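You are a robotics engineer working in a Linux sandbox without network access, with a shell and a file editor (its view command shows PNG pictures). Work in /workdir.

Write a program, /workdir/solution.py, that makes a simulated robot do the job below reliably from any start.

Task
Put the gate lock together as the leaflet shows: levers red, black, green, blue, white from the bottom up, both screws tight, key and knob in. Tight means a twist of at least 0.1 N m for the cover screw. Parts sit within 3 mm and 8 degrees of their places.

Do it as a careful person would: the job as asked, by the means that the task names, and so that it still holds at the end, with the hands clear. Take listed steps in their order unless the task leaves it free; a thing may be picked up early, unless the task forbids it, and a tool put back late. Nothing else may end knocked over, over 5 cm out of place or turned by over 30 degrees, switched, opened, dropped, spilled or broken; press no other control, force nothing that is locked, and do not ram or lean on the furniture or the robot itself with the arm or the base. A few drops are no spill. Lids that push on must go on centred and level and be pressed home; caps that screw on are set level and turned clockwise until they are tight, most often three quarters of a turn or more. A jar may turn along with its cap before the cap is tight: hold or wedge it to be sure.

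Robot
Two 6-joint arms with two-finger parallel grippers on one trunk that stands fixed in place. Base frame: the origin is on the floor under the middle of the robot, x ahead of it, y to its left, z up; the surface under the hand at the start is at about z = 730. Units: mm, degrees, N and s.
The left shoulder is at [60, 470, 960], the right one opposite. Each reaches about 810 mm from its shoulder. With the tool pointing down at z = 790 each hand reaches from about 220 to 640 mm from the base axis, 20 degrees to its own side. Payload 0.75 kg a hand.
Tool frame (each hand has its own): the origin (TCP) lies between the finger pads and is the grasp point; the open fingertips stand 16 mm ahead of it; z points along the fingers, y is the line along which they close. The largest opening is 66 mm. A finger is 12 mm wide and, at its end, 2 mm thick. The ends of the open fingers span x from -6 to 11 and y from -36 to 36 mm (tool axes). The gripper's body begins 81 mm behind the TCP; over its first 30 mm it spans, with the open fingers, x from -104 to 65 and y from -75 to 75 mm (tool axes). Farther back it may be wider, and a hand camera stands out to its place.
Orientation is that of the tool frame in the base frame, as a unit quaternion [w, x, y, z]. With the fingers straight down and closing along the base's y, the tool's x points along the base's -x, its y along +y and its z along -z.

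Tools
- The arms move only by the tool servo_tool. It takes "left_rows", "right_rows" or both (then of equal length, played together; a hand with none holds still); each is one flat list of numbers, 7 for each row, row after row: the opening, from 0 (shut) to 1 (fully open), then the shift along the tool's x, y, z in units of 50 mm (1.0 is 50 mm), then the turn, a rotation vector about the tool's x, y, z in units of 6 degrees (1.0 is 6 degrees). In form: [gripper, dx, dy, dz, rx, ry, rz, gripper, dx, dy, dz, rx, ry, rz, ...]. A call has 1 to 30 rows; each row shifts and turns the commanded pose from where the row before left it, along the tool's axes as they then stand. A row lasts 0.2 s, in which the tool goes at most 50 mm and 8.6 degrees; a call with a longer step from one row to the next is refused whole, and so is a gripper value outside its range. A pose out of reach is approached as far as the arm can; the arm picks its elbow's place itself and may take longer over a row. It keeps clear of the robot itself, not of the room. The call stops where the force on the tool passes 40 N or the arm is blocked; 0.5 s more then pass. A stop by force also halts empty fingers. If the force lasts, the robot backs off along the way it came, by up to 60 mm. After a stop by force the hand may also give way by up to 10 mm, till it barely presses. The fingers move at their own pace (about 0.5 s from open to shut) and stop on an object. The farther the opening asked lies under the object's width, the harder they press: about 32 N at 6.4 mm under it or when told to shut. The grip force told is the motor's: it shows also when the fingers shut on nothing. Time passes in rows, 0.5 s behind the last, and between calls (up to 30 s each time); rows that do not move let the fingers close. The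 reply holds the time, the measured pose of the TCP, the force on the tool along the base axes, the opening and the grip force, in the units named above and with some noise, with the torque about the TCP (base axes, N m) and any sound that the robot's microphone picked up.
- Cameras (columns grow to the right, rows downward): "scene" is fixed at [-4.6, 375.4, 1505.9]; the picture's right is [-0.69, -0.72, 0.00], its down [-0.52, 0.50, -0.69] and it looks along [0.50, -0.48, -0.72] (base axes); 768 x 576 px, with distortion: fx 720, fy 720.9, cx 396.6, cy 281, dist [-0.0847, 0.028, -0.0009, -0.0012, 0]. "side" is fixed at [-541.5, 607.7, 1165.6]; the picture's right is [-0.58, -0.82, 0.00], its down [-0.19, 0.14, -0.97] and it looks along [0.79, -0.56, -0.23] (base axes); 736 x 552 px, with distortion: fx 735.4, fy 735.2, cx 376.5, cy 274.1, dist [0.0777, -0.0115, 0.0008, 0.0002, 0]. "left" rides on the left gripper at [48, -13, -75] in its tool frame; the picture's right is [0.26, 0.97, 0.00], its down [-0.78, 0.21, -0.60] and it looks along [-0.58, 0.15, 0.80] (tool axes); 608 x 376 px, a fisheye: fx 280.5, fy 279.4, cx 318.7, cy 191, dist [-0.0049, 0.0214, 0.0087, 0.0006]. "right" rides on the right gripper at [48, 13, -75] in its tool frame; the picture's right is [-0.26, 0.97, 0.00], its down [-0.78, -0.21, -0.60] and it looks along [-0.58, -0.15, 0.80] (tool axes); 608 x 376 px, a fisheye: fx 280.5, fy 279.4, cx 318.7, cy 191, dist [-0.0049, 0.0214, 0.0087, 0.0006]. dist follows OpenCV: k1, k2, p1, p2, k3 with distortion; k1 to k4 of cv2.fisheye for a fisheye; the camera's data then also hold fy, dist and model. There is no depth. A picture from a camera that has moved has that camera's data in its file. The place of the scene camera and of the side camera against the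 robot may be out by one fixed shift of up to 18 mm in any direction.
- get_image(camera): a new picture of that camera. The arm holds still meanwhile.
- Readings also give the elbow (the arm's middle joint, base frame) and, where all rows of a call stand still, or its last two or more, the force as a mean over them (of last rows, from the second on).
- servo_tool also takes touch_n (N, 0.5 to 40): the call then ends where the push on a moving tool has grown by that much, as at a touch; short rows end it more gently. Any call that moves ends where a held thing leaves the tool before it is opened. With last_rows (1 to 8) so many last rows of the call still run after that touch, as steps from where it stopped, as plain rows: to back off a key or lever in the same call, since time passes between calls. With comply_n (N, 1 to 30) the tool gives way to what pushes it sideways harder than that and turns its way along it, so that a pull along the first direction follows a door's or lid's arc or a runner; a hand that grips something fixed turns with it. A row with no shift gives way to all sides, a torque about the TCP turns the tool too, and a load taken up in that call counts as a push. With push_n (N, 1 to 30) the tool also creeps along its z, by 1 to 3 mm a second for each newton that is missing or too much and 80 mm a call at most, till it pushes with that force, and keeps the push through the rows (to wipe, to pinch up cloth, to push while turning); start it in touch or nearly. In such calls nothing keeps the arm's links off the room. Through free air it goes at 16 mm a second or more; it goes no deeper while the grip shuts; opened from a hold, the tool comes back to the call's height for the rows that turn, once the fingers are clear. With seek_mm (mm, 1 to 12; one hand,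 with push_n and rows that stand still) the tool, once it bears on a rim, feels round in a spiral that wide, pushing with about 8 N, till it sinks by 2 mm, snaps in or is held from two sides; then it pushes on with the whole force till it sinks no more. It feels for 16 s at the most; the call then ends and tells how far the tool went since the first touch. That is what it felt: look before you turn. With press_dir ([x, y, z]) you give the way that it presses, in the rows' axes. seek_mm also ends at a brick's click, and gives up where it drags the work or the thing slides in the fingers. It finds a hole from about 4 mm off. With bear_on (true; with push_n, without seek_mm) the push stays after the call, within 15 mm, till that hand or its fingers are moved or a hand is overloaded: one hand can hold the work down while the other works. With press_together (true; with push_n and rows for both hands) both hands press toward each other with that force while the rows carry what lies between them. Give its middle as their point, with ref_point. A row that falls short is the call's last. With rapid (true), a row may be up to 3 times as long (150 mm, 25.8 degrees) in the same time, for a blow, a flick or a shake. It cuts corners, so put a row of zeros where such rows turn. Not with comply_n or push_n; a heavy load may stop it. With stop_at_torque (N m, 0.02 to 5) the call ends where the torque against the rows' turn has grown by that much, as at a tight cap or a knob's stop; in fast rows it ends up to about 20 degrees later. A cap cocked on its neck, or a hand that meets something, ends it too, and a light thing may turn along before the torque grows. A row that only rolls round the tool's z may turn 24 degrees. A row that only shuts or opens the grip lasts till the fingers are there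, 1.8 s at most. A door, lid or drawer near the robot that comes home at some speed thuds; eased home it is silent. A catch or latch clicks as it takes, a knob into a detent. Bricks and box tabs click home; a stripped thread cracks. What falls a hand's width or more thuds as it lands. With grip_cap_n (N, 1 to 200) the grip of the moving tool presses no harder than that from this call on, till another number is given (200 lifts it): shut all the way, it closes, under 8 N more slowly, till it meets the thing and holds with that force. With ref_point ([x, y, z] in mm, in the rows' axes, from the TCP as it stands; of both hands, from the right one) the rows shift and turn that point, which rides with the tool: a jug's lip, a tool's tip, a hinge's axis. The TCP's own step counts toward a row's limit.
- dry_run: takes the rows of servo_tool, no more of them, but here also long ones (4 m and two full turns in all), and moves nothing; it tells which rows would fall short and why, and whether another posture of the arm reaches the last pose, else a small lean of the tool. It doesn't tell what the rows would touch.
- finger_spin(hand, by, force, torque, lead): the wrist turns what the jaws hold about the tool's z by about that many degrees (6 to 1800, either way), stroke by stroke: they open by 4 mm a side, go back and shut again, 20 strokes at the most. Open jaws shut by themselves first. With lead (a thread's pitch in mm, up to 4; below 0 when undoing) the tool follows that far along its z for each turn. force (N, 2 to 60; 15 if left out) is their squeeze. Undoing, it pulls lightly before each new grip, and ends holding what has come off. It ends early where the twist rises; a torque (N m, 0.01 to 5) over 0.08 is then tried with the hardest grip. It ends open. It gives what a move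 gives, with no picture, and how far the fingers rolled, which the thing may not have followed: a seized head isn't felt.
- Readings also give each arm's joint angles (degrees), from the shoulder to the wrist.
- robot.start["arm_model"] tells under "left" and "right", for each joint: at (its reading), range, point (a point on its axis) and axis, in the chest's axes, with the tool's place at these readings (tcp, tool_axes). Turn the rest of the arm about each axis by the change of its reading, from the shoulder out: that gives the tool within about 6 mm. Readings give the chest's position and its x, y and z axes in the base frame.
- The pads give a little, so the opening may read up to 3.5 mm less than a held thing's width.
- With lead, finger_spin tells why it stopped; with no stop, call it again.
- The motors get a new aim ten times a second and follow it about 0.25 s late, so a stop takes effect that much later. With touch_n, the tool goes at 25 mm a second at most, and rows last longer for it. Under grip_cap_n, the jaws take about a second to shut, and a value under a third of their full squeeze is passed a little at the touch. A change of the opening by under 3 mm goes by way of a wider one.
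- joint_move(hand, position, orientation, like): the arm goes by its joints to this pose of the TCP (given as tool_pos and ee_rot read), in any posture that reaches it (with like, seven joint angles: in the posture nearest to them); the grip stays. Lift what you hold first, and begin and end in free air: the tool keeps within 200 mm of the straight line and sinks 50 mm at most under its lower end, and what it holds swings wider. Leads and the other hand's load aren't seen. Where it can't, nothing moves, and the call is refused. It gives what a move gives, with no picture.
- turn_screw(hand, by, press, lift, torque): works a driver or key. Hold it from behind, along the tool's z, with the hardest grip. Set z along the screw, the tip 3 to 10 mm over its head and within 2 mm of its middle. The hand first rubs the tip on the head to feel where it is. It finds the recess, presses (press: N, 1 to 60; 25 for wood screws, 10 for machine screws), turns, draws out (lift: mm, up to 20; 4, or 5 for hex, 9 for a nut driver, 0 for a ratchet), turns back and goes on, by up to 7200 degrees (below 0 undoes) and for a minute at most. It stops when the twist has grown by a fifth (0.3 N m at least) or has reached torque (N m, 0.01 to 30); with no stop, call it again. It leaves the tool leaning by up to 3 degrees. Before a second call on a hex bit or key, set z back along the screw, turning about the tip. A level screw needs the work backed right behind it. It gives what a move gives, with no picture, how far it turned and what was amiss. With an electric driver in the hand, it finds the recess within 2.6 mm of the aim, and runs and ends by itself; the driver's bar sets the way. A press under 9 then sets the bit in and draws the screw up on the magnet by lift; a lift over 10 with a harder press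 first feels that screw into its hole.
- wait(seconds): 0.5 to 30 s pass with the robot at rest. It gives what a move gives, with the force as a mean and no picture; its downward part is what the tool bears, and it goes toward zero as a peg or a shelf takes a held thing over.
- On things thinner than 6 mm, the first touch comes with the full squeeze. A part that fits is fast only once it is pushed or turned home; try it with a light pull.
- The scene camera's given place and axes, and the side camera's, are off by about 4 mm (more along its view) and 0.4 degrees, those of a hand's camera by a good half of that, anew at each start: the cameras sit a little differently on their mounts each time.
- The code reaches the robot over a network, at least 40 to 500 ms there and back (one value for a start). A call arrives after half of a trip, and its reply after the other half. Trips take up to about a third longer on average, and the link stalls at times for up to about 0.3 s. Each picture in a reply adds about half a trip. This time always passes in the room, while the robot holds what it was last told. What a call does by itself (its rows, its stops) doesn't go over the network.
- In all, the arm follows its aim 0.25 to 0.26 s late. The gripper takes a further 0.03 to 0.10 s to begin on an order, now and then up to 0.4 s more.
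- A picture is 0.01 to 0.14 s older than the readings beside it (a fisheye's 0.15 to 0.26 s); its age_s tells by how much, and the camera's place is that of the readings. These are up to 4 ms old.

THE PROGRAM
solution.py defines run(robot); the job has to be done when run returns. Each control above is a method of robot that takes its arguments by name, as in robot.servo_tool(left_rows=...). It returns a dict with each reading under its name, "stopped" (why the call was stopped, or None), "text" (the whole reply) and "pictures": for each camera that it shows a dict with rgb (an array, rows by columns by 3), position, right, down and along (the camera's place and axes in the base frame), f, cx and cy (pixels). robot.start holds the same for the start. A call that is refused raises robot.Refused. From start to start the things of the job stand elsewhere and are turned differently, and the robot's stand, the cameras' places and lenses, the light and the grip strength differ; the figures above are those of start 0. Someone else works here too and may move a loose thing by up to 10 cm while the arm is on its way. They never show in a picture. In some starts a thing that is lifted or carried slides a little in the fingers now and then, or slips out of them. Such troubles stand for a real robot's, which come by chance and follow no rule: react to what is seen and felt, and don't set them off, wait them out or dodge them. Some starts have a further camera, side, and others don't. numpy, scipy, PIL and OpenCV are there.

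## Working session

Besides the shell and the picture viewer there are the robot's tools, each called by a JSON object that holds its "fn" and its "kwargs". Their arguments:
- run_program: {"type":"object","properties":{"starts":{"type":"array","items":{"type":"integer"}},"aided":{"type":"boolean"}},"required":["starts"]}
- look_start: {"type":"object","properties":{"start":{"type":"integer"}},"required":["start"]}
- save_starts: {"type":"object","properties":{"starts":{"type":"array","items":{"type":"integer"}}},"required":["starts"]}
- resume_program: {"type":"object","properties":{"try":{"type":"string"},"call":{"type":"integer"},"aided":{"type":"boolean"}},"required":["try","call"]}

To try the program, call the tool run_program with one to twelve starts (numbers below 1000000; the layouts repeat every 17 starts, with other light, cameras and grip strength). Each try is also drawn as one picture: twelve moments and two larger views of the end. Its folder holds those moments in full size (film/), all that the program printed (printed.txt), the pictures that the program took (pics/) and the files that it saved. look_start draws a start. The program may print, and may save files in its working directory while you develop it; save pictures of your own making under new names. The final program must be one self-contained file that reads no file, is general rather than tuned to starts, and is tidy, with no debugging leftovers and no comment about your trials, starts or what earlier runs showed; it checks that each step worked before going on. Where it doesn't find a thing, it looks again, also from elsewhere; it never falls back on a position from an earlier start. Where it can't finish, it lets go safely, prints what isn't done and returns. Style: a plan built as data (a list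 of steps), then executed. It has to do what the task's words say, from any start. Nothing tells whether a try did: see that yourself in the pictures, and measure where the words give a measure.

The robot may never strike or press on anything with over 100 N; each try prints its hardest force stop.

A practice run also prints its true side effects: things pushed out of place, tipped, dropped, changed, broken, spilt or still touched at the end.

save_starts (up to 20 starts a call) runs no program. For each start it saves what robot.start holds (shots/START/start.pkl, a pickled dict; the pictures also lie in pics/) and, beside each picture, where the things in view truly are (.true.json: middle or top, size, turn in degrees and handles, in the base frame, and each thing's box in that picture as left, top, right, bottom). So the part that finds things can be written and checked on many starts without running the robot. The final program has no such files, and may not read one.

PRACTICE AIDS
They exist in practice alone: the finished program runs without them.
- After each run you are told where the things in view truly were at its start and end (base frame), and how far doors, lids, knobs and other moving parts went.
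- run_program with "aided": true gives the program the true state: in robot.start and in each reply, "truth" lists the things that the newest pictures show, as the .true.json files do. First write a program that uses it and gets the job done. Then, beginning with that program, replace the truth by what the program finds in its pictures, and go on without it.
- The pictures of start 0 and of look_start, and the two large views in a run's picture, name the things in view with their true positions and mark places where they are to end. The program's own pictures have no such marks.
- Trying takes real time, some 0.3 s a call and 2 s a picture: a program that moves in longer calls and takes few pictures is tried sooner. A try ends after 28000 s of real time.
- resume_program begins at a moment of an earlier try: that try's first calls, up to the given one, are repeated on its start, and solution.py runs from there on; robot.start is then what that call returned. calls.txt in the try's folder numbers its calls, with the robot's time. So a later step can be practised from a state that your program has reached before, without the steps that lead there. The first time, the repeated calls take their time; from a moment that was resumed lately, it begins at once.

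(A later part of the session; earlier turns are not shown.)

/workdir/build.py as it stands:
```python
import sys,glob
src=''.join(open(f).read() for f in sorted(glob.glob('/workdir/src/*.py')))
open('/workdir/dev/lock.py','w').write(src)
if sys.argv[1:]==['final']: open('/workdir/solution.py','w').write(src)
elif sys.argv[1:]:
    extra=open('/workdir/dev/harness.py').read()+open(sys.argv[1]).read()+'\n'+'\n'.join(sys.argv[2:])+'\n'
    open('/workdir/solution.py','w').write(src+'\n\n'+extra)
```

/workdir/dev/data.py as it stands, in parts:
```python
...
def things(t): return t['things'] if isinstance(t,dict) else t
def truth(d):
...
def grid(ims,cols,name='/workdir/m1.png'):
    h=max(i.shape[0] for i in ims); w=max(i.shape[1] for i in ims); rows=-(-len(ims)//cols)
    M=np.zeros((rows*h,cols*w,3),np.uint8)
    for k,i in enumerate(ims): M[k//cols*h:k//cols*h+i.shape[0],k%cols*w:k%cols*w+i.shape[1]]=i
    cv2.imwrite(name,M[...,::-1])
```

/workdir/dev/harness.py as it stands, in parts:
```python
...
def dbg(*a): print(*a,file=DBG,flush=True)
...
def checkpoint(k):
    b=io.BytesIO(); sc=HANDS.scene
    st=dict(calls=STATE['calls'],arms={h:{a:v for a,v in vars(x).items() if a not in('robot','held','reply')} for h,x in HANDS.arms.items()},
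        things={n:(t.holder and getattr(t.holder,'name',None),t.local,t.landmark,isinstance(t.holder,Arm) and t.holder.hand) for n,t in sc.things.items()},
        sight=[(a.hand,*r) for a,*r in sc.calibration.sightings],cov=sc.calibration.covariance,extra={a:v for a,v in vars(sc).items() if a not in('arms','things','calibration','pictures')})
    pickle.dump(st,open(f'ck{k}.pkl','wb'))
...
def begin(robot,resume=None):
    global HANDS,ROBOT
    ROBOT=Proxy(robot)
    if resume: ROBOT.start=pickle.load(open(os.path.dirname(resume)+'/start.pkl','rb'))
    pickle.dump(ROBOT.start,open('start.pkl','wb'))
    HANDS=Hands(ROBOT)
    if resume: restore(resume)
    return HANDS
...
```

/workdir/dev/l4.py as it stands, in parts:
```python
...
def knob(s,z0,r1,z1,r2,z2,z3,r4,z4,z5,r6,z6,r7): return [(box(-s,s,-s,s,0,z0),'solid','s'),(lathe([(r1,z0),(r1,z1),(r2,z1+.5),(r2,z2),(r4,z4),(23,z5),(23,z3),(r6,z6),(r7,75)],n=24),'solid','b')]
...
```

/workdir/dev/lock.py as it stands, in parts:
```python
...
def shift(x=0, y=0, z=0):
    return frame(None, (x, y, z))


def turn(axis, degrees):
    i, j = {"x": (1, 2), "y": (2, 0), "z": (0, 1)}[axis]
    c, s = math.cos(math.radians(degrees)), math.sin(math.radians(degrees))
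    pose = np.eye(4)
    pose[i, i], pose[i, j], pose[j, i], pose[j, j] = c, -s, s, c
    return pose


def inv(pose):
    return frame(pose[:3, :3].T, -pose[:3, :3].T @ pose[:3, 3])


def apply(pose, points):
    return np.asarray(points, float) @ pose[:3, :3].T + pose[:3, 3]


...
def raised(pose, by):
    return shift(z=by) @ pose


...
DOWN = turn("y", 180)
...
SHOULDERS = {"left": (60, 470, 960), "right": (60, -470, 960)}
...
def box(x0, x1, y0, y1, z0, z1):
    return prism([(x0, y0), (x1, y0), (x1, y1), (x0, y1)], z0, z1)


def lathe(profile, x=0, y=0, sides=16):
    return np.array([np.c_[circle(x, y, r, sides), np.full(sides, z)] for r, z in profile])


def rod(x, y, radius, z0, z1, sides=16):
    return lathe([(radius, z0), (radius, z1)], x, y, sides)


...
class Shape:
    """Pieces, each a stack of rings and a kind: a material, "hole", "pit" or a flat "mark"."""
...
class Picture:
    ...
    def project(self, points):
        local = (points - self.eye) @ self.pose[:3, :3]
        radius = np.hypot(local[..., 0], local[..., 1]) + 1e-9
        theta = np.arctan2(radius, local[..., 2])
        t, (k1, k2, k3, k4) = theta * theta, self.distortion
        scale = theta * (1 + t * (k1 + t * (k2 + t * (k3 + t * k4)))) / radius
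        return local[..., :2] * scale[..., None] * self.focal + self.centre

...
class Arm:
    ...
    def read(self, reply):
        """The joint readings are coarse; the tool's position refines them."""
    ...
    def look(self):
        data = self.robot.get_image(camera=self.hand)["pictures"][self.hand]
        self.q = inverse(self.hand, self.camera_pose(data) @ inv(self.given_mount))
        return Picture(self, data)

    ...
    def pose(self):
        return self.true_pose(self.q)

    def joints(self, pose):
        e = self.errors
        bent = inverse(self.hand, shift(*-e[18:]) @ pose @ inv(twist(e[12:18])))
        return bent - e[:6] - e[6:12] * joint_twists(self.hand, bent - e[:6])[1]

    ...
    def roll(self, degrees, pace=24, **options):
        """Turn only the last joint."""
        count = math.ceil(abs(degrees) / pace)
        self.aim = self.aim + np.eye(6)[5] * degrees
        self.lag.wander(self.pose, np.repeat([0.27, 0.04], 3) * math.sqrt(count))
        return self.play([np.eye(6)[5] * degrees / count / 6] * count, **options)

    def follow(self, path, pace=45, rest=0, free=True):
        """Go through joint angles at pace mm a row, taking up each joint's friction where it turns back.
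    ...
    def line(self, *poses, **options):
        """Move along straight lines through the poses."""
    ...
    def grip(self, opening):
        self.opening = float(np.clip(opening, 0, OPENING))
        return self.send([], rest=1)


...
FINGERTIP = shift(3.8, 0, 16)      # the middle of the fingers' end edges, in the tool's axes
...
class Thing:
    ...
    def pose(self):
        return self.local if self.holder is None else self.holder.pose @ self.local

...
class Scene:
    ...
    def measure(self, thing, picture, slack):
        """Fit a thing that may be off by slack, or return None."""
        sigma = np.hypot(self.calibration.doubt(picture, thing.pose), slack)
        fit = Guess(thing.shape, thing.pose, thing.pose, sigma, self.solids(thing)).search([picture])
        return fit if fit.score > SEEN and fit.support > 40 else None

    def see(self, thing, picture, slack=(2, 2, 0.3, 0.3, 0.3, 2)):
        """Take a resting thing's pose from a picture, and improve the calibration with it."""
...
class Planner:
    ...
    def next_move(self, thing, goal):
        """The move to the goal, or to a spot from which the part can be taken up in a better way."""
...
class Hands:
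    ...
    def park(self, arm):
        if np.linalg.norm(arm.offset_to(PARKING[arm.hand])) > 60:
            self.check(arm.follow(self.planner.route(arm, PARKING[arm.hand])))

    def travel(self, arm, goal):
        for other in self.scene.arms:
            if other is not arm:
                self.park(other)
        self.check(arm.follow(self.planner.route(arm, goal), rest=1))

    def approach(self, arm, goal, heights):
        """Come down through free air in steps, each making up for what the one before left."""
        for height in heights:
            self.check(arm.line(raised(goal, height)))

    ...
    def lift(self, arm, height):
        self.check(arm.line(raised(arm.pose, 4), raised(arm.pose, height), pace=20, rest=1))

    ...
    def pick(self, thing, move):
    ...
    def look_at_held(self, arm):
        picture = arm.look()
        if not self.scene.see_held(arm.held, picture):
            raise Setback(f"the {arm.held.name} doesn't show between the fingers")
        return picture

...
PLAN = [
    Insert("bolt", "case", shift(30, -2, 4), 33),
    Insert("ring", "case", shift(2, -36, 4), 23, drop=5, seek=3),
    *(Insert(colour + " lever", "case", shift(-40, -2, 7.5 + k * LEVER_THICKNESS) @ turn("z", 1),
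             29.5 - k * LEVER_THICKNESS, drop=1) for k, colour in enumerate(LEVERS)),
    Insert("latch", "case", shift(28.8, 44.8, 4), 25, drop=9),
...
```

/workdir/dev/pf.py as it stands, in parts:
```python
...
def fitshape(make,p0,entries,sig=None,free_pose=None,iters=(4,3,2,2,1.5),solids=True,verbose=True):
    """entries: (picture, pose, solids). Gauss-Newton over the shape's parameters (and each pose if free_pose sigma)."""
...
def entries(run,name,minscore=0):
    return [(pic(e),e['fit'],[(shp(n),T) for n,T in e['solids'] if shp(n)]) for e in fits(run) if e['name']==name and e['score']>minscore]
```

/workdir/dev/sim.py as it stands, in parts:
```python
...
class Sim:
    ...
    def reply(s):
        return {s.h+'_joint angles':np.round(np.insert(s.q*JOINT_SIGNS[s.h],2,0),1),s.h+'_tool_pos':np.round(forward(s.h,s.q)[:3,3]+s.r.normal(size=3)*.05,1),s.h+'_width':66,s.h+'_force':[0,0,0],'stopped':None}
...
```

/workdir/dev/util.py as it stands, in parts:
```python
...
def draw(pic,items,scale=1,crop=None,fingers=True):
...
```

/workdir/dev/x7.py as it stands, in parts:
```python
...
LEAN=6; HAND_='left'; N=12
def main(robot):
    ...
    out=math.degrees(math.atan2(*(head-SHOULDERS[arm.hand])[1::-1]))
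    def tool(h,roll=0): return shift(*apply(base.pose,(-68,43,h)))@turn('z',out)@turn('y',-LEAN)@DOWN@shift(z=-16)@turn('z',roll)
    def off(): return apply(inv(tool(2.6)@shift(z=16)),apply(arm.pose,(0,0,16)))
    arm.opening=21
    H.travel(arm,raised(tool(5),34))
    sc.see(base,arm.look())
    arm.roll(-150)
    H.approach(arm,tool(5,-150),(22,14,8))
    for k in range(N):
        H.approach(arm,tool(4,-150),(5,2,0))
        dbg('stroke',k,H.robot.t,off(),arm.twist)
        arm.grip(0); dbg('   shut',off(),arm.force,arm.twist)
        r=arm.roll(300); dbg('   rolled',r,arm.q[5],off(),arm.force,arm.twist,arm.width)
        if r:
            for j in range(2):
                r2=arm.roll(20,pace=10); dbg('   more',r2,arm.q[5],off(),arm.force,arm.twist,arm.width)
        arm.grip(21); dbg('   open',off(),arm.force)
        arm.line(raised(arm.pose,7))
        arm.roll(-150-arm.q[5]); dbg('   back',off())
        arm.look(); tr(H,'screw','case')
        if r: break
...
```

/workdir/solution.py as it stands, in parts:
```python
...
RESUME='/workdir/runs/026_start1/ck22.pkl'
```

```bash
cd /workdir; grep -n "" runs/030_start1/calls.txt | sed -n 178,192p | cut -c1-150; python3 - <<'E'
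s=open('dev/x7.py').read()
s=s.replace("LEAN=6;","LAST7=1; LEAN=6;")
s=s.replace("    for k in range(N):\n","    for k in range(N):\n        if k==6: checkpoint(25); print('ck25',STATE['calls'])\n")
s=s.replace("        r=arm.roll(300)","""        if k>=6:
            for j in range(20):
                r=arm.roll(15,pace=15); arm.look(); dbg('   step',r,arm.q[5].round(1),(arm.aim-arm.q)[5].round(2),off(),arm.force,round(arm.twist,3),arm.width,[(x['centre'],x['yaw']) for x in H.robot.last if x['name'] in('cover screw','lock case') and x['centre'][2]>745])
                if r or arm.twist>0.2: return
        r=k<6 and arm.roll(300)""")
open('dev/x7.py','w').write(s)
E
python3 build.py dev/x7.py "RESUME='/workdir/runs/026_start1/ck22.pkl'"
```

```text
178:178 260.8 s servo_tool
179:179 261.6 s servo_tool
180:180 262.7 s servo_tool
181:181 266.0 s servo_tool
182:182 267.1 s servo_tool
183:183 267.9 s servo_tool
184:184 271.2 s servo_tool
185:185 271.4 s get_image
186:186 272.4 s servo_tool
187:187 273.5 s servo_tool
188:188 274.4 s servo_tool
189:189 275.4 s servo_tool
190:190 277.8 s servo_tool
191:191 278.9 s servo_tool
192:192 279.9 s servo_tool
```

{"fn": "resume_program", "kwargs": {"try": "026_start1", "call": 116, "aided": true}}

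```text
start 1: the program ran to its end; ended at 312 s after 138 calls; force stops 0; side effects: lk screw0 is still touched; picture: runs/031_start1/film.png
truly, at the start (base frame, mm): lock case middle [408.0, -64.0, 748.0], turned -86.0 degrees; dead bolt middle [362.0, -250.0, 742.0], turned 89.0 degrees; brass ward ring middle [570.0, 152.0, 734.0], turned 164.0 degrees; red-marked lock lever middle [447.0, 190.0, 746.0], turned -90.0 degrees; black-marked lock lever middle [293.0, 190.0, 746.0], turned -90.0 degrees; green-marked lock lever middle [500.0, 190.0, 746.0], turned -90.0 degrees; blue-marked lock lever middle [345.0, 190.0, 746.0], turned -90.0 degrees; white-marked lock lever middle [394.0, 190.0, 746.0], turned -90.0 degrees; bevelled latch middle [275.0, -320.0, 742.0], turned 64.0 degrees; brass follower middle [427.0, 281.0, 743.0], turned 91.0 degrees; lock cover plate middle [516.0, -306.0, 751.0], turned -88.0 degrees; gate key middle [527.0, -33.0, 779.0], turned -92.0 degrees; brass door knob middle [556.0, -80.0, 767.0], turned 178.0 degrees; cover screw middle [269.0, 35.0, 742.0], turned -116.0 degrees; cover screw middle [254.0, 125.0, 742.0], turned -74.0 degrees; cross screwdriver middle [250.0, -108.0, 745.0], turned -95.0 degrees
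truly, at the end (base frame, mm): lock case middle [412.0, -72.0, 748.0], turned -89.0 degrees; dead bolt middle [362.0, -250.0, 742.0], turned 89.0 degrees; red-marked lock lever middle [447.0, 190.0, 746.0], turned -90.0 degrees; black-marked lock lever middle [293.0, 190.0, 746.0], turned -90.0 degrees; green-marked lock lever middle [500.0, 190.0, 746.0], turned -90.0 degrees; blue-marked lock lever middle [345.0, 190.0, 746.0], turned -90.0 degrees; white-marked lock lever middle [394.0, 190.0, 746.0], turned -90.0 degrees; bevelled latch middle [275.0, -320.0, 742.0], turned 64.0 degrees; lock cover plate middle [413.0, -72.0, 767.0], turned -89.0 degrees; gate key middle [527.0, -33.0, 779.0], turned -92.0 degrees; brass door knob middle [556.0, -80.0, 767.0], turned 178.0 degrees; cover screw middle [454.0, -4.0, 755.0], turned -118.0 degrees; cover screw middle [254.0, 125.0, 742.0], turned -74.0 degrees; screw block middle [525.0, 80.0, 738.0], turned -90.0 degrees; key block middle [525.0, -83.0, 745.0], turned -92.0 degrees; lever rest middle [395.0, 190.0, 737.0], turned -90.0 degrees
ck25 176
cpu 2
```

```bash
cd /workdir; cat $(ls -d runs/*|tail -1)/dbg.txt | grep -v -e press -e approach -e grip | cut -c1-170 | sed -n '/stroke 5/,$p'
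```

```text
stroke 5 249.9 [-1.83  0.51 -2.03] 0.05987763347703407
   shut [-1.67 -0.9  -1.76] [ 0.7 -0.6  9.2] 0.02376262957588567
   rolled None 147.9 [-5.1   2.36 -2.55] [ 5.7 -6.6  6.7] 0.03188841016911338 9.6
   open [-5.1   2.36 -2.77] [-1.7  1.7 -1. ]
   back [-12.06   2.5  -21.84]
[('lock case', [411.0, -68.0, 748.0], [730.0, 767.0], -87.0), ('cover screw', [451.0, 2.0, 756.0], [744.0, 768.0], -80.0)]
stroke 6 263.4 [-1.21 -0.04 -2.01] -0.01684076871703922
   shut [-1.24  0.31 -2.  ] [ 0.6 -1.4  5.2] 0.016801902905589503
   step None -137.2 1.12 [-2.19  0.43 -2.03] [1.5 0.2 4.6] 0.021 9.5 [([411.0, -68.0, 748.0], -87.0), ([450.0, 2.0, 756.0], -94.0)]
   step None -122.2 1.15 [-2.09  0.56 -1.82] [-2.5  1.3  2.6] 0.051 9.4 [([411.0, -68.0, 748.0], -87.0), ([450.0, 2.0, 756.0], -109.0)]
   step None -107.3 1.25 [-2.11  0.32 -2.27] [-3.8  2.5  3.1] 0.035 9.4 [([411.0, -68.0, 748.0], -87.0), ([450.0, 2.0, 756.0], -124.0)]
   step None -92.2 1.16 [-2.06  0.42 -1.79] [ 1.4 -1.   9.8] 0.038 9.5 [([411.0, -68.0, 748.0], -87.0), ([450.0, 2.0, 756.0], -139.0)]
   step None -77.6 1.57 [-1.87  0.41 -2.21] [-2.2  3.6  3.5] 0.055 9.4 [([411.0, -68.0, 748.0], -87.0), ([450.0, 2.0, 756.0], -153.0)]
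   step None -62.3 1.19 [-1.7   0.42 -2.19] [-0.7  1.   5.8] 0.036 9.4 [([411.0, -68.0, 748.0], -87.0), ([450.0, 2.0, 756.0], -168.0)]
   step None -47.0 0.98 [-1.85  0.67 -2.18] [-0.8  1.1 10.7] -0.017 9.4 [([411.0, -68.0, 748.0], -87.0), ([450.0, 2.0, 756.0], 177.0)]
   step None -32.0 0.95 [-2.05  0.74 -2.31] [-0.9  0.5 11.1] 0.015 9.4 [([411.0, -68.0, 748.0], -87.0), ([450.0, 2.0, 756.0], 162.0)]
   step None -17.1 1.02 [-1.63  0.75 -2.48] [-0.2  1.3  7.3] 0.03 9.4 [([411.0, -68.0, 748.0], -87.0), ([450.0, 2.0, 756.0], 147.0)]
   step None -2.2 1.11 [-1.88  0.92 -2.39] [-0.7  0.5 10.9] 0.023 9.3 [([411.0, -68.0, 748.0], -87.0), ([450.0, 2.0, 756.0], 132.0)]
   step None 12.7 1.26 [-2.    1.19 -2.34] [ 0.5 -0.2 10.8] 0.051 9.3 [([411.0, -68.0, 748.0], -87.0), ([450.0, 2.0, 756.0], 117.0)]
   step None 27.9 1.07 [-1.88  1.39 -2.54] [-2.7  4.8  4.7] 0.031 9.3 [([411.0, -68.0, 748.0], -87.0), ([450.0, 2.0, 756.0], 102.0)]
   step None 42.8 1.16 [-2.3   1.04 -2.5 ] [-1.4  1.9  7.7] 0.012 9.3 [([411.0, -68.0, 748.0], -87.0), ([450.0, 2.0, 755.0], 87.0)]
   step None 57.9 1.02 [-2.43  1.34 -2.5 ] [-2.3  2.6  8.8] -0.004 9.2 [([411.0, -68.0, 748.0], -87.0), ([450.0, 2.0, 755.0], 72.0)]
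   step None 72.4 1.51 [-2.53  1.18 -2.47] [-1.8  1.6  9.5] 0.025 9.7 [([411.0, -68.0, 748.0], -87.0), ([450.0, 2.0, 755.0], 58.0)]
   step None 87.8 1.17 [-2.38  1.04 -2.64] [-1.6  3.5  2.3] -0.0 9.7 [([411.0, -68.0, 748.0], -87.0), ([450.0, 2.0, 755.0], 42.0)]
   step None 102.7 1.28 [-2.53  1.02 -2.46] [-0.9  1.8  3.9] 0.002 9.7 [([411.0, -68.0, 748.0], -87.0), ([450.0, 2.0, 755.0], 27.0)]
   step None 117.5 1.41 [-2.32  0.98 -2.74] [-2.2  2.2  3.1] 0.041 9.7 [([411.0, -68.0, 748.0], -87.0), ([450.0, 2.0, 755.0], 12.0)]
   step None 132.9 1.01 [-2.38  0.94 -2.86] [-0.8  1.6  2.9] 0.009 9.2 [([411.0, -68.0, 748.0], -87.0), ([450.0, 2.0, 755.0], -4.0)]
   step None 147.8 1.18 [-2.55  0.71 -2.62] [-1.5  1.8  2.5] 0.022 9.2 [([411.0, -68.0, 748.0], -87.0), ([450.0, 2.0, 755.0], -19.0)]
   rolled False 147.75625215132584 [-2.55  0.71 -2.62] [-1.5  1.8  2.5] 0.021950454990590618 9.2
   open [-1.73 -0.34 -2.  ] [-0.1  1.1  3.9]
   back [ -5.44  -0.26 -14.84]
[('lock case', [411.0, -68.0, 748.0], [730.0, 767.0], -87.0), ('cover screw', [450.0, 2.0, 755.0], [743.0, 767.0], -19.0)]
stroke 7 295.6 [-0.34  0.75 -2.13] -0.019798607920869352
   shut [-0.79  0.78 -2.27] [-3.   4.9  1.8] -0.038993494652365825
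   step None -137.4 1.24 [-1.81  0.85 -2.37] [-3.7  4.9  1.9] -0.005 9.5 [([411.0, -68.0, 748.0], -87.0), ([450.0, 2.0, 755.0], -33.0)]
   step None -122.2 1.05 [-1.89  0.73 -2.66] [-3.9  4.3  1.9] 0.009 9.5 [([411.0, -68.0, 748.0], -87.0), ([450.0, 2.0, 755.0], -47.0)]
   step None -107.4 1.25 [-1.7   0.81 -2.59] [-3.2  4.3  2.3] 0.033 9.4 [([411.0, -68.0, 748.0], -87.0), ([450.0, 2.0, 755.0], -62.0)]
   step None -92.4 1.2 [-1.69  0.99 -2.37] [0.6 0.3 4.4] 0.009 9.4 [([411.0, -68.0, 748.0], -87.0), ([450.0, 2.0, 755.0], -77.0)]
   step None -77.2 1.05 [-2.17  1.   -2.34] [0.6 0.  4.3] -0.0 9.4 [([411.0, -68.0, 748.0], -87.0), ([450.0, 2.0, 755.0], -92.0)]
   step None -62.5 1.31 [-2.22  1.13 -2.22] [0.8 1.4 3.9] 0.054 9.4 [([411.0, -68.0, 748.0], -87.0), ([450.0, 2.0, 755.0], -105.0)]
   step None -47.9 1.72 [-1.79  0.54 -2.29] [ 0.2 -0.1  6.6] 0.118 9.0 [([411.0, -68.0, 748.0], -87.0), ([450.0, 2.0, 755.0], -115.0)]
   step None -33.2 2.03 [-1.3   0.1  -2.26] [-2.7  2.9 10.2] 0.119 9.1 [([411.0, -68.0, 748.0], -87.0), ([450.0, 2.0, 755.0], -118.0)]
   step None -17.4 1.19 [-0.07  0.04 -2.51] [-5.3  7.2  3.7] 0.068 9.1 [([411.0, -68.0, 748.0], -87.0), ([450.0, 2.0, 755.0], -118.0)]
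   step None -2.4 1.25 [-0.14  0.76 -2.18] [-2.1  3.7  6.2] 0.041 8.4 [([411.0, -68.0, 748.0], -88.0), ([451.0, 1.0, 755.0], -119.0)]
   step None 13.2 0.63 [-0.25  2.25 -2.33] [-3.5  5.1  8.5] -0.044 6.8 [([412.0, -69.0, 748.0], -88.0), ([452.0, 0.0, 755.0], -118.0)]
   step None 27.4 1.38 [-0.43  3.86 -2.33] [-5.7  6.2  6.2] 0.09 4.5 [([412.0, -70.0, 748.0], -88.0), ([453.0, 0.0, 755.0], -118.0)]
  !! servo_tool 253 stopped in row 1 (left hand): the held thing left the tool; the commanded pose is now the measured one ["left joints allow a turn about the tool's z o
   step stopped in row 1 (left hand): the held thing left the tool; the commanded pose is now the measured one 41.1 -0.07 [-2.34  4.19 -1.97] [-1.8  4.2 -0.4] 0.013 0.0 [
```

```bash
cd /workdir; cat > dev/x8.py <<'E'
LEAN=5; HAND_='left'
def main(robot):
    H=begin(robot,RESUME); STATE['log']=True
    sc=H.scene; base=sc.things['cover']; arm=H.arms[HAND_]
    def T(): return [(x['centre'],x['yaw']) for x in H.robot.last if x['name'] in('cover screw','lock case') and x['centre'][2]>745]
    H.lift(arm,30); arm.roll(-arm.q[5]); sc.see(base,arm.look())
    head=apply(base.pose,(-68,43,2.6+7.3))
    out=math.degrees(math.atan2(*(head-SHOULDERS[arm.hand])[1::-1]))
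    def tool(h,roll=0,yaw=0,x=0): return shift(*apply(base.pose,(-68,43,h)))@turn('z',out+yaw)@turn('y',-LEAN)@DOWN@shift(-x,0,-16)@turn('z',roll)
    def off(x=0): return apply(inv(tool(2.6)@shift(z=16)),apply(arm.pose,(x,0,16)))
    arm.roll(-150); H.approach(arm,tool(4,-150),(20,12))
    for by in (300,75):
        H.approach(arm,tool(4,-150),(5,2,0)); arm.grip(0); arm.roll(by); arm.grip(21); arm.line(raised(arm.pose,7)); arm.roll((-150 if by==300 else 0)-arm.q[5]); arm.look(); dbg(T())
    checkpoint(26); print('ck26',STATE['calls'])
    for k in range(3):
        H.approach(arm,tool(4,0,25,3.8),(8,5,2,0)); arm.grip(0); dbg('shut',off(3.8),arm.force)
        P=arm.pose; c=apply(P,(3.8,0,16))
        for j in range(1,7):
            r=arm.line(shift(*c)@turn('z',-10*j)@shift(*-c)@P,free=False,rest=3); arm.look()
            dbg('   step',r,arm.q[5].round(1),(arm.aim-arm.q)[5].round(2),off(3.8),arm.force,round(arm.twist,3),arm.width,T())
        arm.grip(21); arm.line(raised(arm.pose,7))
    dbg(arm.reply['text'])
E
python3 build.py dev/x8.py "RESUME='/workdir/runs/031_start1/ck25.pkl'"
```

```text
(no output)
```

{"fn": "resume_program", "kwargs": {"try": "031_start1", "call": 176, "aided": true}}

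```text
start 1: the program ran to its end; ended at 350 s after 81 calls; force stops 0; side effects: none; picture: runs/032_start1/film.png
truly, at the start (base frame, mm): lock case middle [408.0, -64.0, 748.0], turned -86.0 degrees; dead bolt middle [362.0, -250.0, 742.0], turned 89.0 degrees; brass ward ring middle [570.0, 152.0, 734.0], turned 164.0 degrees; red-marked lock lever middle [447.0, 190.0, 746.0], turned -90.0 degrees; black-marked lock lever middle [293.0, 190.0, 746.0], turned -90.0 degrees; green-marked lock lever middle [500.0, 190.0, 746.0], turned -90.0 degrees; blue-marked lock lever middle [345.0, 190.0, 746.0], turned -90.0 degrees; white-marked lock lever middle [394.0, 190.0, 746.0], turned -90.0 degrees; bevelled latch middle [275.0, -320.0, 742.0], turned 64.0 degrees; brass follower middle [427.0, 281.0, 743.0], turned 91.0 degrees; lock cover plate middle [516.0, -306.0, 751.0], turned -88.0 degrees; gate key middle [527.0, -33.0, 779.0], turned -92.0 degrees; brass door knob middle [556.0, -80.0, 767.0], turned 178.0 degrees; cover screw middle [269.0, 35.0, 742.0], turned -116.0 degrees; cover screw middle [254.0, 125.0, 742.0], turned -74.0 degrees; cross screwdriver middle [250.0, -108.0, 745.0], turned -95.0 degrees
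truly, at the end (base frame, mm): lock case middle [411.0, -68.0, 748.0], turned -87.0 degrees; dead bolt middle [362.0, -250.0, 742.0], turned 89.0 degrees; red-marked lock lever middle [447.0, 190.0, 746.0], turned -90.0 degrees; black-marked lock lever middle [293.0, 190.0, 746.0], turned -90.0 degrees; green-marked lock lever middle [500.0, 190.0, 746.0], turned -90.0 degrees; blue-marked lock lever middle [345.0, 190.0, 746.0], turned -90.0 degrees; white-marked lock lever middle [394.0, 190.0, 746.0], turned -90.0 degrees; bevelled latch middle [275.0, -320.0, 742.0], turned 64.0 degrees; lock cover plate middle [412.0, -67.0, 767.0], turned -87.0 degrees; gate key middle [527.0, -33.0, 779.0], turned -92.0 degrees; brass door knob middle [556.0, -80.0, 767.0], turned 178.0 degrees; cover screw middle [451.0, 2.0, 755.0], turned -125.0 degrees; cover screw middle [254.0, 125.0, 742.0], turned -74.0 degrees; key block middle [525.0, -83.0, 745.0], turned -92.0 degrees; screw block middle [525.0, 80.0, 738.0], turned -90.0 degrees; lever rest middle [395.0, 190.0, 737.0], turned -90.0 degrees
ck26 200
cpu 1
```

```bash
cd /workdir; cat $(ls -d runs/*|tail -1)/dbg.txt | grep -v -e press -e approach -e grip | cut -c1-170 
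```

```text
   #0 c179 COVER 0.56/572 [ 0.67  1.84  0.23  0.42 -0.   -0.97]
[([411.0, -67.0, 748.0], -87.0), ([451.0, 2.0, 755.0], -19.0)]
[([411.0, -68.0, 748.0], -88.0), ([452.0, 2.0, 755.0], -92.0)]
shut [-0.88  0.23 -2.13] [-5.   6.8  2.5]
   step None -17.9 1.3 [ 0.44  0.01 -2.21] [-1.6  1.2 -8.5] 0.004 9.3 [([411.0, -68.0, 748.0], -87.0), ([451.0, 2.0, 755.0], -101.0)]
   step None -7.7 1.47 [-0.01  0.08 -2.07] [ 1.4 -2.   1.9] 0.023 9.1 [([411.0, -68.0, 748.0], -87.0), ([451.0, 2.0, 755.0], -110.0)]
   step None 2.6 1.57 [-0.59 -0.36 -2.24] [-6.1  5.5  4.5] 0.098 9.2 [([411.0, -68.0, 748.0], -87.0), ([451.0, 2.0, 755.0], -116.0)]
   step None 13.1 1.41 [-0.57 -0.5  -1.9 ] [-4.3  3.   1.5] 0.161 9.0 [([411.0, -68.0, 748.0], -87.0), ([451.0, 2.0, 755.0], -121.0)]
   step None 23.2 1.65 [-0.03 -0.19 -2.18] [-6.6  7.   3. ] 0.078 9.2 [([411.0, -68.0, 748.0], -87.0), ([451.0, 2.0, 755.0], -122.0)]
   step None 34.1 1.01 [-0.1   0.09 -1.89] [0.2 0.4 8.9] -0.014 9.1 [([411.0, -68.0, 748.0], -87.0), ([451.0, 2.0, 755.0], -122.0)]
shut [ 0.25 -0.09 -1.71] [ 4.6 -5.1  0.2]
   step None -19.0 1.45 [ 0.23 -0.01 -2.04] [ 4.  -5.8  0.1] 0.082 9.4 [([411.0, -67.0, 748.0], -87.0), ([451.0, 2.0, 755.0], -122.0)]
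   step None -8.4 1.27 [ 0.57 -0.26 -2.03] [ 4.2 -7.2 -1. ] 0.033 9.4 [([411.0, -67.0, 748.0], -87.0), ([451.0, 2.0, 755.0], -122.0)]
   step None 2.3 1.1 [ 0.43  0.04 -1.72] [-1.4  0.9  4.2] 0.025 9.3 [([411.0, -67.0, 748.0], -87.0), ([451.0, 2.0, 755.0], -122.0)]
   step None 12.2 1.68 [ 0.2  -0.18 -2.32] [ 1.6 -2.9  0.2] 0.157 9.5 [([411.0, -67.0, 748.0], -87.0), ([451.0, 2.0, 755.0], -122.0)]
   step None 22.6 1.64 [ 0.5  0.3 -2.1] [-0.6  0.8  7.1] 0.093 9.4 [([411.0, -67.0, 748.0], -87.0), ([451.0, 2.0, 755.0], -123.0)]
   step None 33.4 1.21 [ 0.61  0.11 -1.99] [-5.1  5.7  1.5] 0.01 9.4 [([411.0, -67.0, 748.0], -87.0), ([451.0, 2.0, 755.0], -123.0)]
shut [-0.04 -0.14 -2.05] [-2.1  3.   3.3]
   step None -17.8 1.2 [-0.53  0.06 -2.13] [ 2.9 -3.7 -5.6] 0.068 9.4 [([411.0, -68.0, 748.0], -87.0), ([451.0, 2.0, 755.0], -123.0)]
   step None -7.4 1.29 [-0.54 -0.26 -2.22] [ 2.2 -2.4 -5.7] 0.017 9.0 [([411.0, -68.0, 748.0], -87.0), ([451.0, 2.0, 755.0], -123.0)]
   step None 3.3 0.95 [-0.66 -0.22 -2.25] [ 1.9 -3.  -6.7] 0.0 8.9 [([411.0, -68.0, 748.0], -87.0), ([451.0, 2.0, 755.0], -123.0)]
   step None 13.2 1.51 [-0.56 -0.6  -2.13] [-3.4  2.9 -1. ] 0.127 9.1 [([411.0, -68.0, 748.0], -87.0), ([451.0, 2.0, 755.0], -124.0)]
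   step None 23.5 1.54 [-0.34 -0.39 -1.98] [-2.5  1.3  6.3] 0.107 9.0 [([411.0, -68.0, 748.0], -87.0), ([451.0, 2.0, 755.0], -124.0)]
   step None 34.3 1.08 [-0.28 -0.12 -1.92] [-1.   0.3  4.6] 0.037 9.0 [([411.0, -68.0, 748.0], -87.0), ([451.0, 2.0, 755.0], -125.0)]
time: 349.6
left_tool_pos: [451.0, -7.5, 787.9]
left_ee_rot: [0.048, 0.673, 0.738, -0.011]
left_force: [5.8, -5.8, -0.9]
left_wrist_torque: [0.07, -0.01, 0.0]
left_width: 21.1
left_finger_force: 0.1
left_joint angles: [50.6, 67.3, 0.0, 29.2, 0.4, 77.9, -34.3]
left_elbow: [252.4, 239.4, 1019.4]
right_tool_pos: [327.3, -502.2, 928.5]
right_ee_rot: [0.0, 0.003, 1.0, 0.006]
right_force: [0.2, -0.6, -0.2]
right_wrist_torque: [0.01, -0.01, 0.0]
right_width: 37.5
right_finger_force: 0.0
right_joint angles: [-7.4, -10.7, 0.0, 128.0, 0.8, 62.8, -7.5]
right_elbow: [62.2, -471.0, 1265.4]
left joints allow a turn about the tool's z of: [140.0, -210.0]
chest position: [0.3, -0.0, 960.1]
chest axes: [[1.0, 0.0, 0.0], [0.0, 1.0, 0.0], [0.0, 0.0, 1.0]]
```

```bash
cd /workdir; cat > dev/x9.py <<'E'
def main(robot):
    global SEEN
    SEEN=0.2
    H=begin(robot,RESUME); STATE['log']=True
    sc=H.scene; base=sc.things['cover']
    dbg([x for x in H.robot.truth.values() if 'key' in x['name'] or 'knob' in x['name']])
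    key=sc.things['key']; knob=sc.things['knob']
    m=H.planner.next_move(knob,base.pose@PLAN[13].seat); arm=m.arm
    out=math.degrees(math.atan2(*(knob.pose[:3,3]-SHOULDERS[arm.hand])[1::-1]))
    for yaw,lean in ((0,25),(-40,25),(40,30),(0,45)):
        H.travel(arm,shift(*apply(knob.pose,(0,0,85)))@turn('z',out+yaw)@turn('y',-lean)@DOWN@inv(FINGERTIP)); sc.measure(knob,arm.look(),(2,2,1,1,1,20))
    m=H.planner.next_move(key,base.pose@PLAN[12].seat); arm=m.arm
    H.pick(key,m); checkpoint(30); print('ck30',STATE['calls'])
    H.lift(arm,30); H.look_at_held(arm)
    o=H.arms['left' if arm.hand=='right' else 'right']
    arm.line(shift(380,-60,900)@turn('z',45)@DOWN); H.look_at_held(arm)
    o.follow([o.joints(shift(380,30,870)@turn('z',-90)@turn('y',-60)@DOWN)],rest=1)
    for k in range(3):
        sc.measure(key,o.look(),(2,2,2,2,2,2)); arm.roll(45)
    H.park(o)
E
python3 build.py dev/x9.py "RESUME='/workdir/runs/025_start1/ck10.pkl'"
```

```text
(no output)
```

{"fn": "resume_program", "kwargs": {"try": "025_start1", "call": 92, "aided": true}}

```text
start 1: the program ran to its end; ended at 190 s after 29 calls; force stops 0; side effects: lk key is still touched; picture: runs/033_start1/film.png
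truly, at the start (base frame, mm): lock case middle [408.0, -64.0, 748.0], turned -86.0 degrees; dead bolt middle [362.0, -250.0, 742.0], turned 89.0 degrees; brass ward ring middle [570.0, 152.0, 734.0], turned 164.0 degrees; red-marked lock lever middle [447.0, 190.0, 746.0], turned -90.0 degrees; black-marked lock lever middle [293.0, 190.0, 746.0], turned -90.0 degrees; green-marked lock lever middle [500.0, 190.0, 746.0], turned -90.0 degrees; blue-marked lock lever middle [345.0, 190.0, 746.0], turned -90.0 degrees; white-marked lock lever middle [394.0, 190.0, 746.0], turned -90.0 degrees; bevelled latch middle [275.0, -320.0, 742.0], turned 64.0 degrees; brass follower middle [427.0, 281.0, 743.0], turned 91.0 degrees; lock cover plate middle [516.0, -306.0, 751.0], turned -88.0 degrees; gate key middle [527.0, -33.0, 779.0], turned -92.0 degrees; brass door knob middle [556.0, -80.0, 767.0], turned 178.0 degrees; cover screw middle [269.0, 35.0, 742.0], turned -116.0 degrees; cover screw middle [254.0, 125.0, 742.0], turned -74.0 degrees; cross screwdriver middle [250.0, -108.0, 745.0], turned -95.0 degrees
truly, at the end (base frame, mm): lock case middle [411.0, -66.0, 748.0], turned -87.0 degrees; dead bolt middle [362.0, -250.0, 742.0], turned 89.0 degrees; red-marked lock lever middle [447.0, 190.0, 746.0], turned -90.0 degrees; black-marked lock lever middle [293.0, 190.0, 746.0], turned -90.0 degrees; green-marked lock lever middle [500.0, 190.0, 746.0], turned -90.0 degrees; blue-marked lock lever middle [345.0, 190.0, 746.0], turned -90.0 degrees; white-marked lock lever middle [394.0, 190.0, 746.0], turned -90.0 degrees; bevelled latch middle [275.0, -320.0, 742.0], turned 64.0 degrees; brass follower middle [441.0, -44.0, 747.0], turned -87.0 degrees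; lock cover plate middle [410.0, -67.0, 767.0], turned -87.0 degrees; gate key middle [381.0, -43.0, 853.0], turned -180.0 degrees; brass door knob middle [556.0, -80.0, 767.0], turned 178.0 degrees; cover screw middle [269.0, 35.0, 742.0], turned -116.0 degrees; cover screw middle [254.0, 125.0, 742.0], turned -74.0 degrees; cross screwdriver middle [250.0, -108.0, 745.0], turned -95.0 degrees; key block middle [524.0, -84.0, 745.0], turned -92.0 degrees
ck30 109
cpu 3
```

```bash
cd /workdir; cat $(ls -d runs/*|tail -1)/dbg.txt | cut -c1-370 
```

```text
[{'name': 'gate key', 'centre': [527.0, -33.0, 779.0], 'size': [10.0, 36.0, 86.0], 'yaw': -92.0, 'tilt': 0, 'foot_top_z': [736.0, 822.0]}, {'name': 'brass door knob', 'centre': [556.0, -80.0, 767.0], 'size': [46.0, 46.0, 75.0], 'yaw': 178.0, 'tilt': 0, 'foot_top_z': [730.0, 805.0]}, {'name': 'key block', 'centre': [525.0, -83.0, 745.0], 'size': [200.0, 54.0, 30.0], 'y
  move ('right', 20, np.float64(1.3), True, array([438.84, -46.15, 740.34]))
   #0 c94 KNOB 0.60/250 [ 0.95 -1.33  1.08 -0.54  1.08  0.57]
   #1 c96 KNOB 0.55/231 [ 0.51 -0.63  1.55  0.02  1.22  3.96]
   #2 c98 KNOB 0.50/228 [ 1.66 -1.92  1.55 -0.36  0.77 -9.51]
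   #3 c100 KNOB 0.54/226 [ 4.88  1.28  0.75  2.34 -3.16  5.89]
  move ('right', 28, np.float64(3.4), True, array([372.17, -70.23, 743.4 ]))
   #4 c102 KEY 0.70/290 [-0.59 -1.03 -0.29  0.06 -0.36  0.12]
  approach 5 [ 0.14  0.02 -0.32] [ 0.12 -0.03  0.11]
  reach [ 0.05  0.44 -0.11]
  grip right 0 -> 5.4 33.1
   #5 c109 KEY 0.65/253 [-0.27 -0.08  1.01 -0.18  0.22  0.36]
   #6 c109 KEY 0.70/275 [-0.89 -0.19  1.52 -0.56  3.49  0.65]
   #7 c111 KEY 0.67/263 [ 0.   -0.07  0.54  0.07 -0.75 -0.02]
   #8 c111 KEY 0.65/251 [ 0.48 -0.04  0.46  0.37 -3.39 -0.19]
   #9 c113 KEY 0.55/224 [-0.09  0.01 -1.31  0.06  2.05  0.76]
   #10 c113 KEY 0.54/222 [ 0.2   0.06 -1.84  0.14  1.82  0.92]
   #11 c115 KEY 0.68/314 [ 3.65  3.26 -0.55  4.41 -0.99  2.25]
   #12 c117 KEY 0.53/201 [ 1.56  6.35  1.13  4.59  2.75 -3.1 ]
   #13 c119 KEY 0.61/296 [-2.22  3.34  0.74  2.39  1.62  0.55]
```

```bash
cd /workdir/dev; OMP_NUM_THREADS=1 python3 vf.py 033 0,1,2,3p,4,6,9p,11p,12p,13p,11,13 3 75
```

```text
(no output)
```

View /workdir/m1.png

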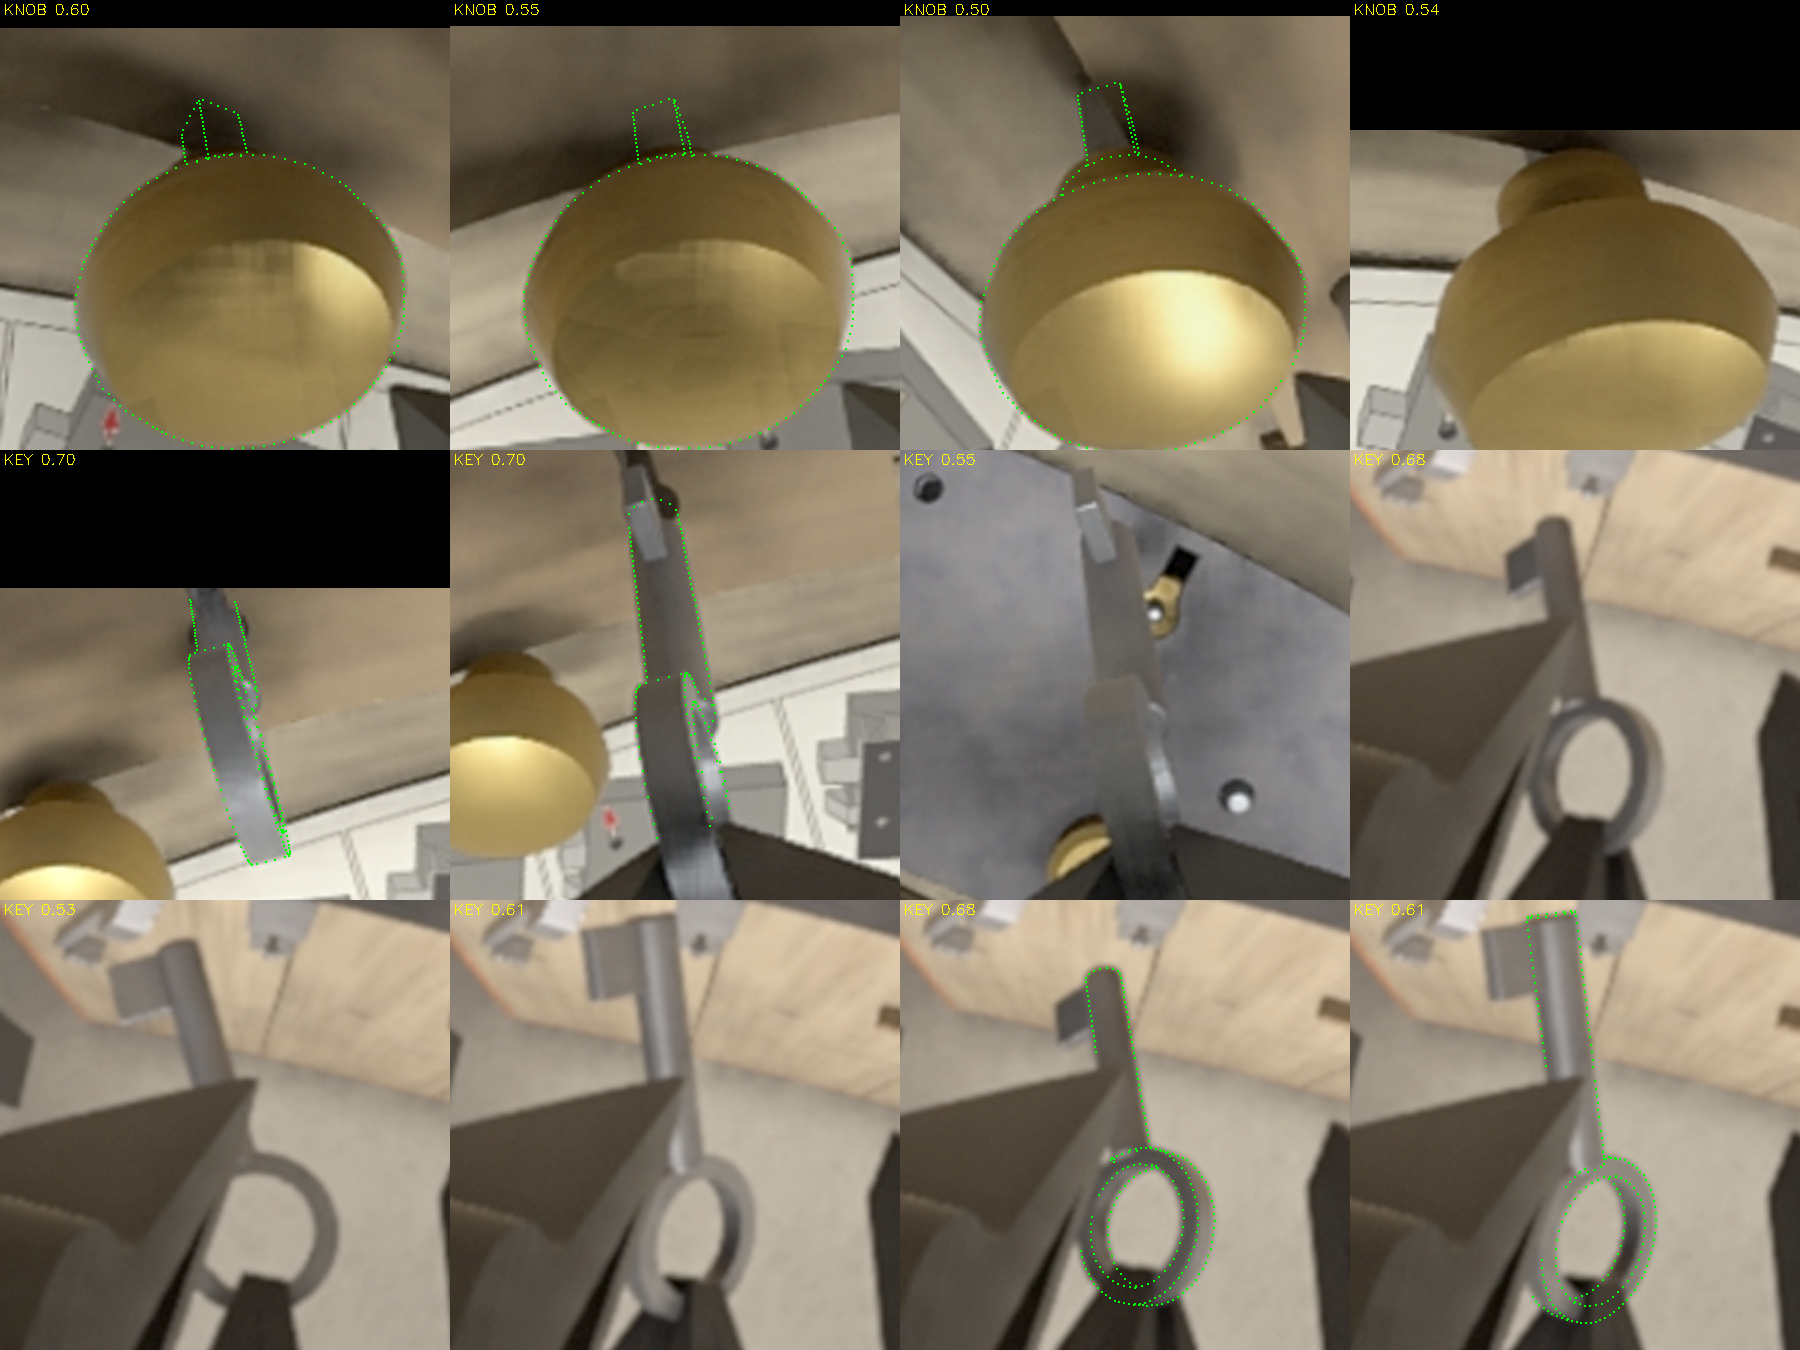

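```bash
cd /workdir/dev; cat pf.py
```

```text
"""shape parameter fitting on logged fits"""
from vf import *
from scipy.optimize import least_squares
def fitshape(make,p0,entries,sig=None,free_pose=None,iters=(4,3,2,2,1.5),solids=True,verbose=True):
    """entries: (picture, pose, solids). Gauss-Newton over the shape's parameters (and each pose if free_pose sigma)."""
    p=np.array(p0,float); sig=np.full(len(p),2.) if sig is None else np.array(sig,float); poses=[e[1].copy() for e in entries]
    import lock
    for reach in iters:
        sh=make(p); alts=[]
        for k in range(len(p)):
            d=p.copy(); d[k]+=1e-4; s2=make(d); assert len(s2.points)==len(sh.points),k; alts.append((s2.points-sh.points)/1e-4)
        n=len(p)+6*len(entries); N=np.zeros((n,n)); g=np.zeros(n); sup=tot=0
        N[:len(p),:len(p)]+=np.diag(sig**-2.); g[:len(p)]-=(p-p0)/sig**2
        for i,(P,_,sol) in enumerate(entries):
            T=poses[i]; idx=sh.seen_edges(apply(inv(T),P.eye)); idx=idx[P.inside(P.project(apply(T,sh.points[idx])))]
            idx=idx[~P.hidden(apply(T,sh.points[idx]),sol+P.fingers())]
            c=len(p)+6*i+np.arange(6); N[c,c]+=np.array(free_pose if free_pose is not None else [1e-3]*6,float)**-2
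            if len(idx)<4: continue
            pts=apply(T,sh.points[idx]); px=P.project(pts); al=(P.project(pts+.1*sh.tangents[idx]@T[:3,:3].T)-px)*10
            w=np.minimum(np.linalg.norm(al,axis=1)*sh.lengths[idx],4); nr=unit(al)[:,::-1]*(1,-1)
            G=np.einsum('nk,nkj->nj',nr,P.gradients(pts,T)); J=np.c_[np.array([(G[:,:3]*a[idx]).sum(1) for a in alts]).T,G]
            off,cl=P.nearest_edges(px,nr,reach); ww=cl*w/(1+(off/(.5*reach))**2)**2; cols=np.r_[np.arange(len(p)),c]
            N[np.ix_(cols,cols)]+=J.T@(J*ww[:,None]); g[cols]+=J.T@(ww*off); sup+=(cl*w)@np.exp(-.5*(off/.6)**2); tot+=w.sum()
        st=np.linalg.solve(N,g); p=p+st[:len(p)]
        for i in range(len(entries)): poses[i]=poses[i]@twist(st[len(p)+6*i:len(p)+6*i+6])
        if verbose: print(p,round(sup/tot,3))
    print('sd',np.sqrt(np.diag(np.linalg.inv(N))[:len(p)]))
    return p,poses
def entries(run,name,minscore=0):
    return [(pic(e),e['fit'],[(shp(n),T) for n,T in e['solids'] if shp(n)]) for e in fits(run) if e['name']==name and e['score']>minscore]
```

```bash
cd /workdir/dev; cat > f3.py <<'E'
from pf import *
def key(p): return Shape([(rod(0,p[0],p[1],-p[2],p[2],24)[...,[2,0,1]],"steel"),(rod(0,p[0],p[3],-p[2],p[2],24)[...,[2,0,1]],"hole"),(rod(0,0,p[4],0,52.3),"steel"),(box(-p[5],p[5],-p[6],-4.1,p[7],p[8]),"steel")],1.47)
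E=entries('033','KEY')[1:]
p,poses=fitshape(key,[68,17.8,3,13.6,4.4,1.8,16.3,0.3,17.3],E,sig=[.3,.3,.3,1,1,1,2,2,2],free_pose=(1,1,1,1,1,1),iters=(5,4,3,3,2,2))
ims=[draw(e[0],[(key(p),T)],3,(e[0].project(apply(T,(0,0,40))),75)) for e,T in list(zip(E,poses))[4:]]
def knob(p): return Shape([(box(-p[0],p[0],-p[0],p[0],0,p[1]),"steel"),(rod(0,0,p[2],p[1],p[3],20),"brass"),(lathe([(p[4],p[5]),(p[6],p[7]),(p[8],p[9])],sides=24),"brass"),],1.47)
E=entries('033','KNOB')
p,poses=fitshape(knob,[4,32,12.2,38,17.3,49,23,58,20,70],E,sig=[.2,4,2,4,3,4,.3,4,3,4],free_pose=(2,2,.3,.2,.2,3),iters=(8,6,5,4,3,3,2,2))
ims+=[draw(e[0],[(knob(p),T)],3,(e[0].project(apply(T,(0,0,40))),75)) for e,T in zip(E,poses)]
grid(ims,4)
E
OMP_NUM_THREADS=1 python3 f3.py
```

```text
[67.81 17.82  2.92 13.37  4.67  1.84 16.09  0.52 17.15] 0.559
[67.84 17.82  2.9  13.29  4.7   1.81 16.05  0.65 17.13] 0.631
[67.91 17.84  2.91 13.26  4.71  1.79 16.09  0.73 17.25] 0.647
[67.98 17.85  2.91 13.23  4.72  1.78 16.11  0.8  17.35] 0.652
[68.   17.85  2.91 13.23  4.72  1.77 16.15  0.8  17.32] 0.661
[68.02 17.86  2.91 13.22  4.73  1.75 16.18  0.78 17.32] 0.664
sd [0.11 0.05 0.02 0.06 0.02 0.03 0.11 0.14 0.2 ]
[ 3.72 33.73 12.15 38.1  19.88 50.11 22.9  57.64 19.5  69.83] 0.197
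[ 3.68 33.23 11.5  37.76 20.39 51.04 22.86 57.4  19.19 69.39] 0.323
[ 3.73 32.52 11.03 37.3  20.54 51.26 22.91 57.25 19.04 68.96] 0.377
[ 3.78 31.99 10.79 37.07 20.59 51.23 22.97 57.12 18.99 68.67] 0.442
[ 3.84 31.71 10.79 37.   20.65 51.1  23.02 56.99 18.99 68.47] 0.486
[ 3.88 31.47 10.78 37.   20.65 50.93 23.06 56.87 18.99 68.31] 0.506
[ 3.92 31.24 10.79 36.98 20.68 50.79 23.09 56.77 19.   68.17] 0.527
[ 3.96 31.05 10.8  37.01 20.7  50.69 23.11 56.71 19.02 68.07] 0.539
sd [0.07 0.34 0.1  0.35 0.13 0.32 0.08 0.26 0.07 0.22]
```

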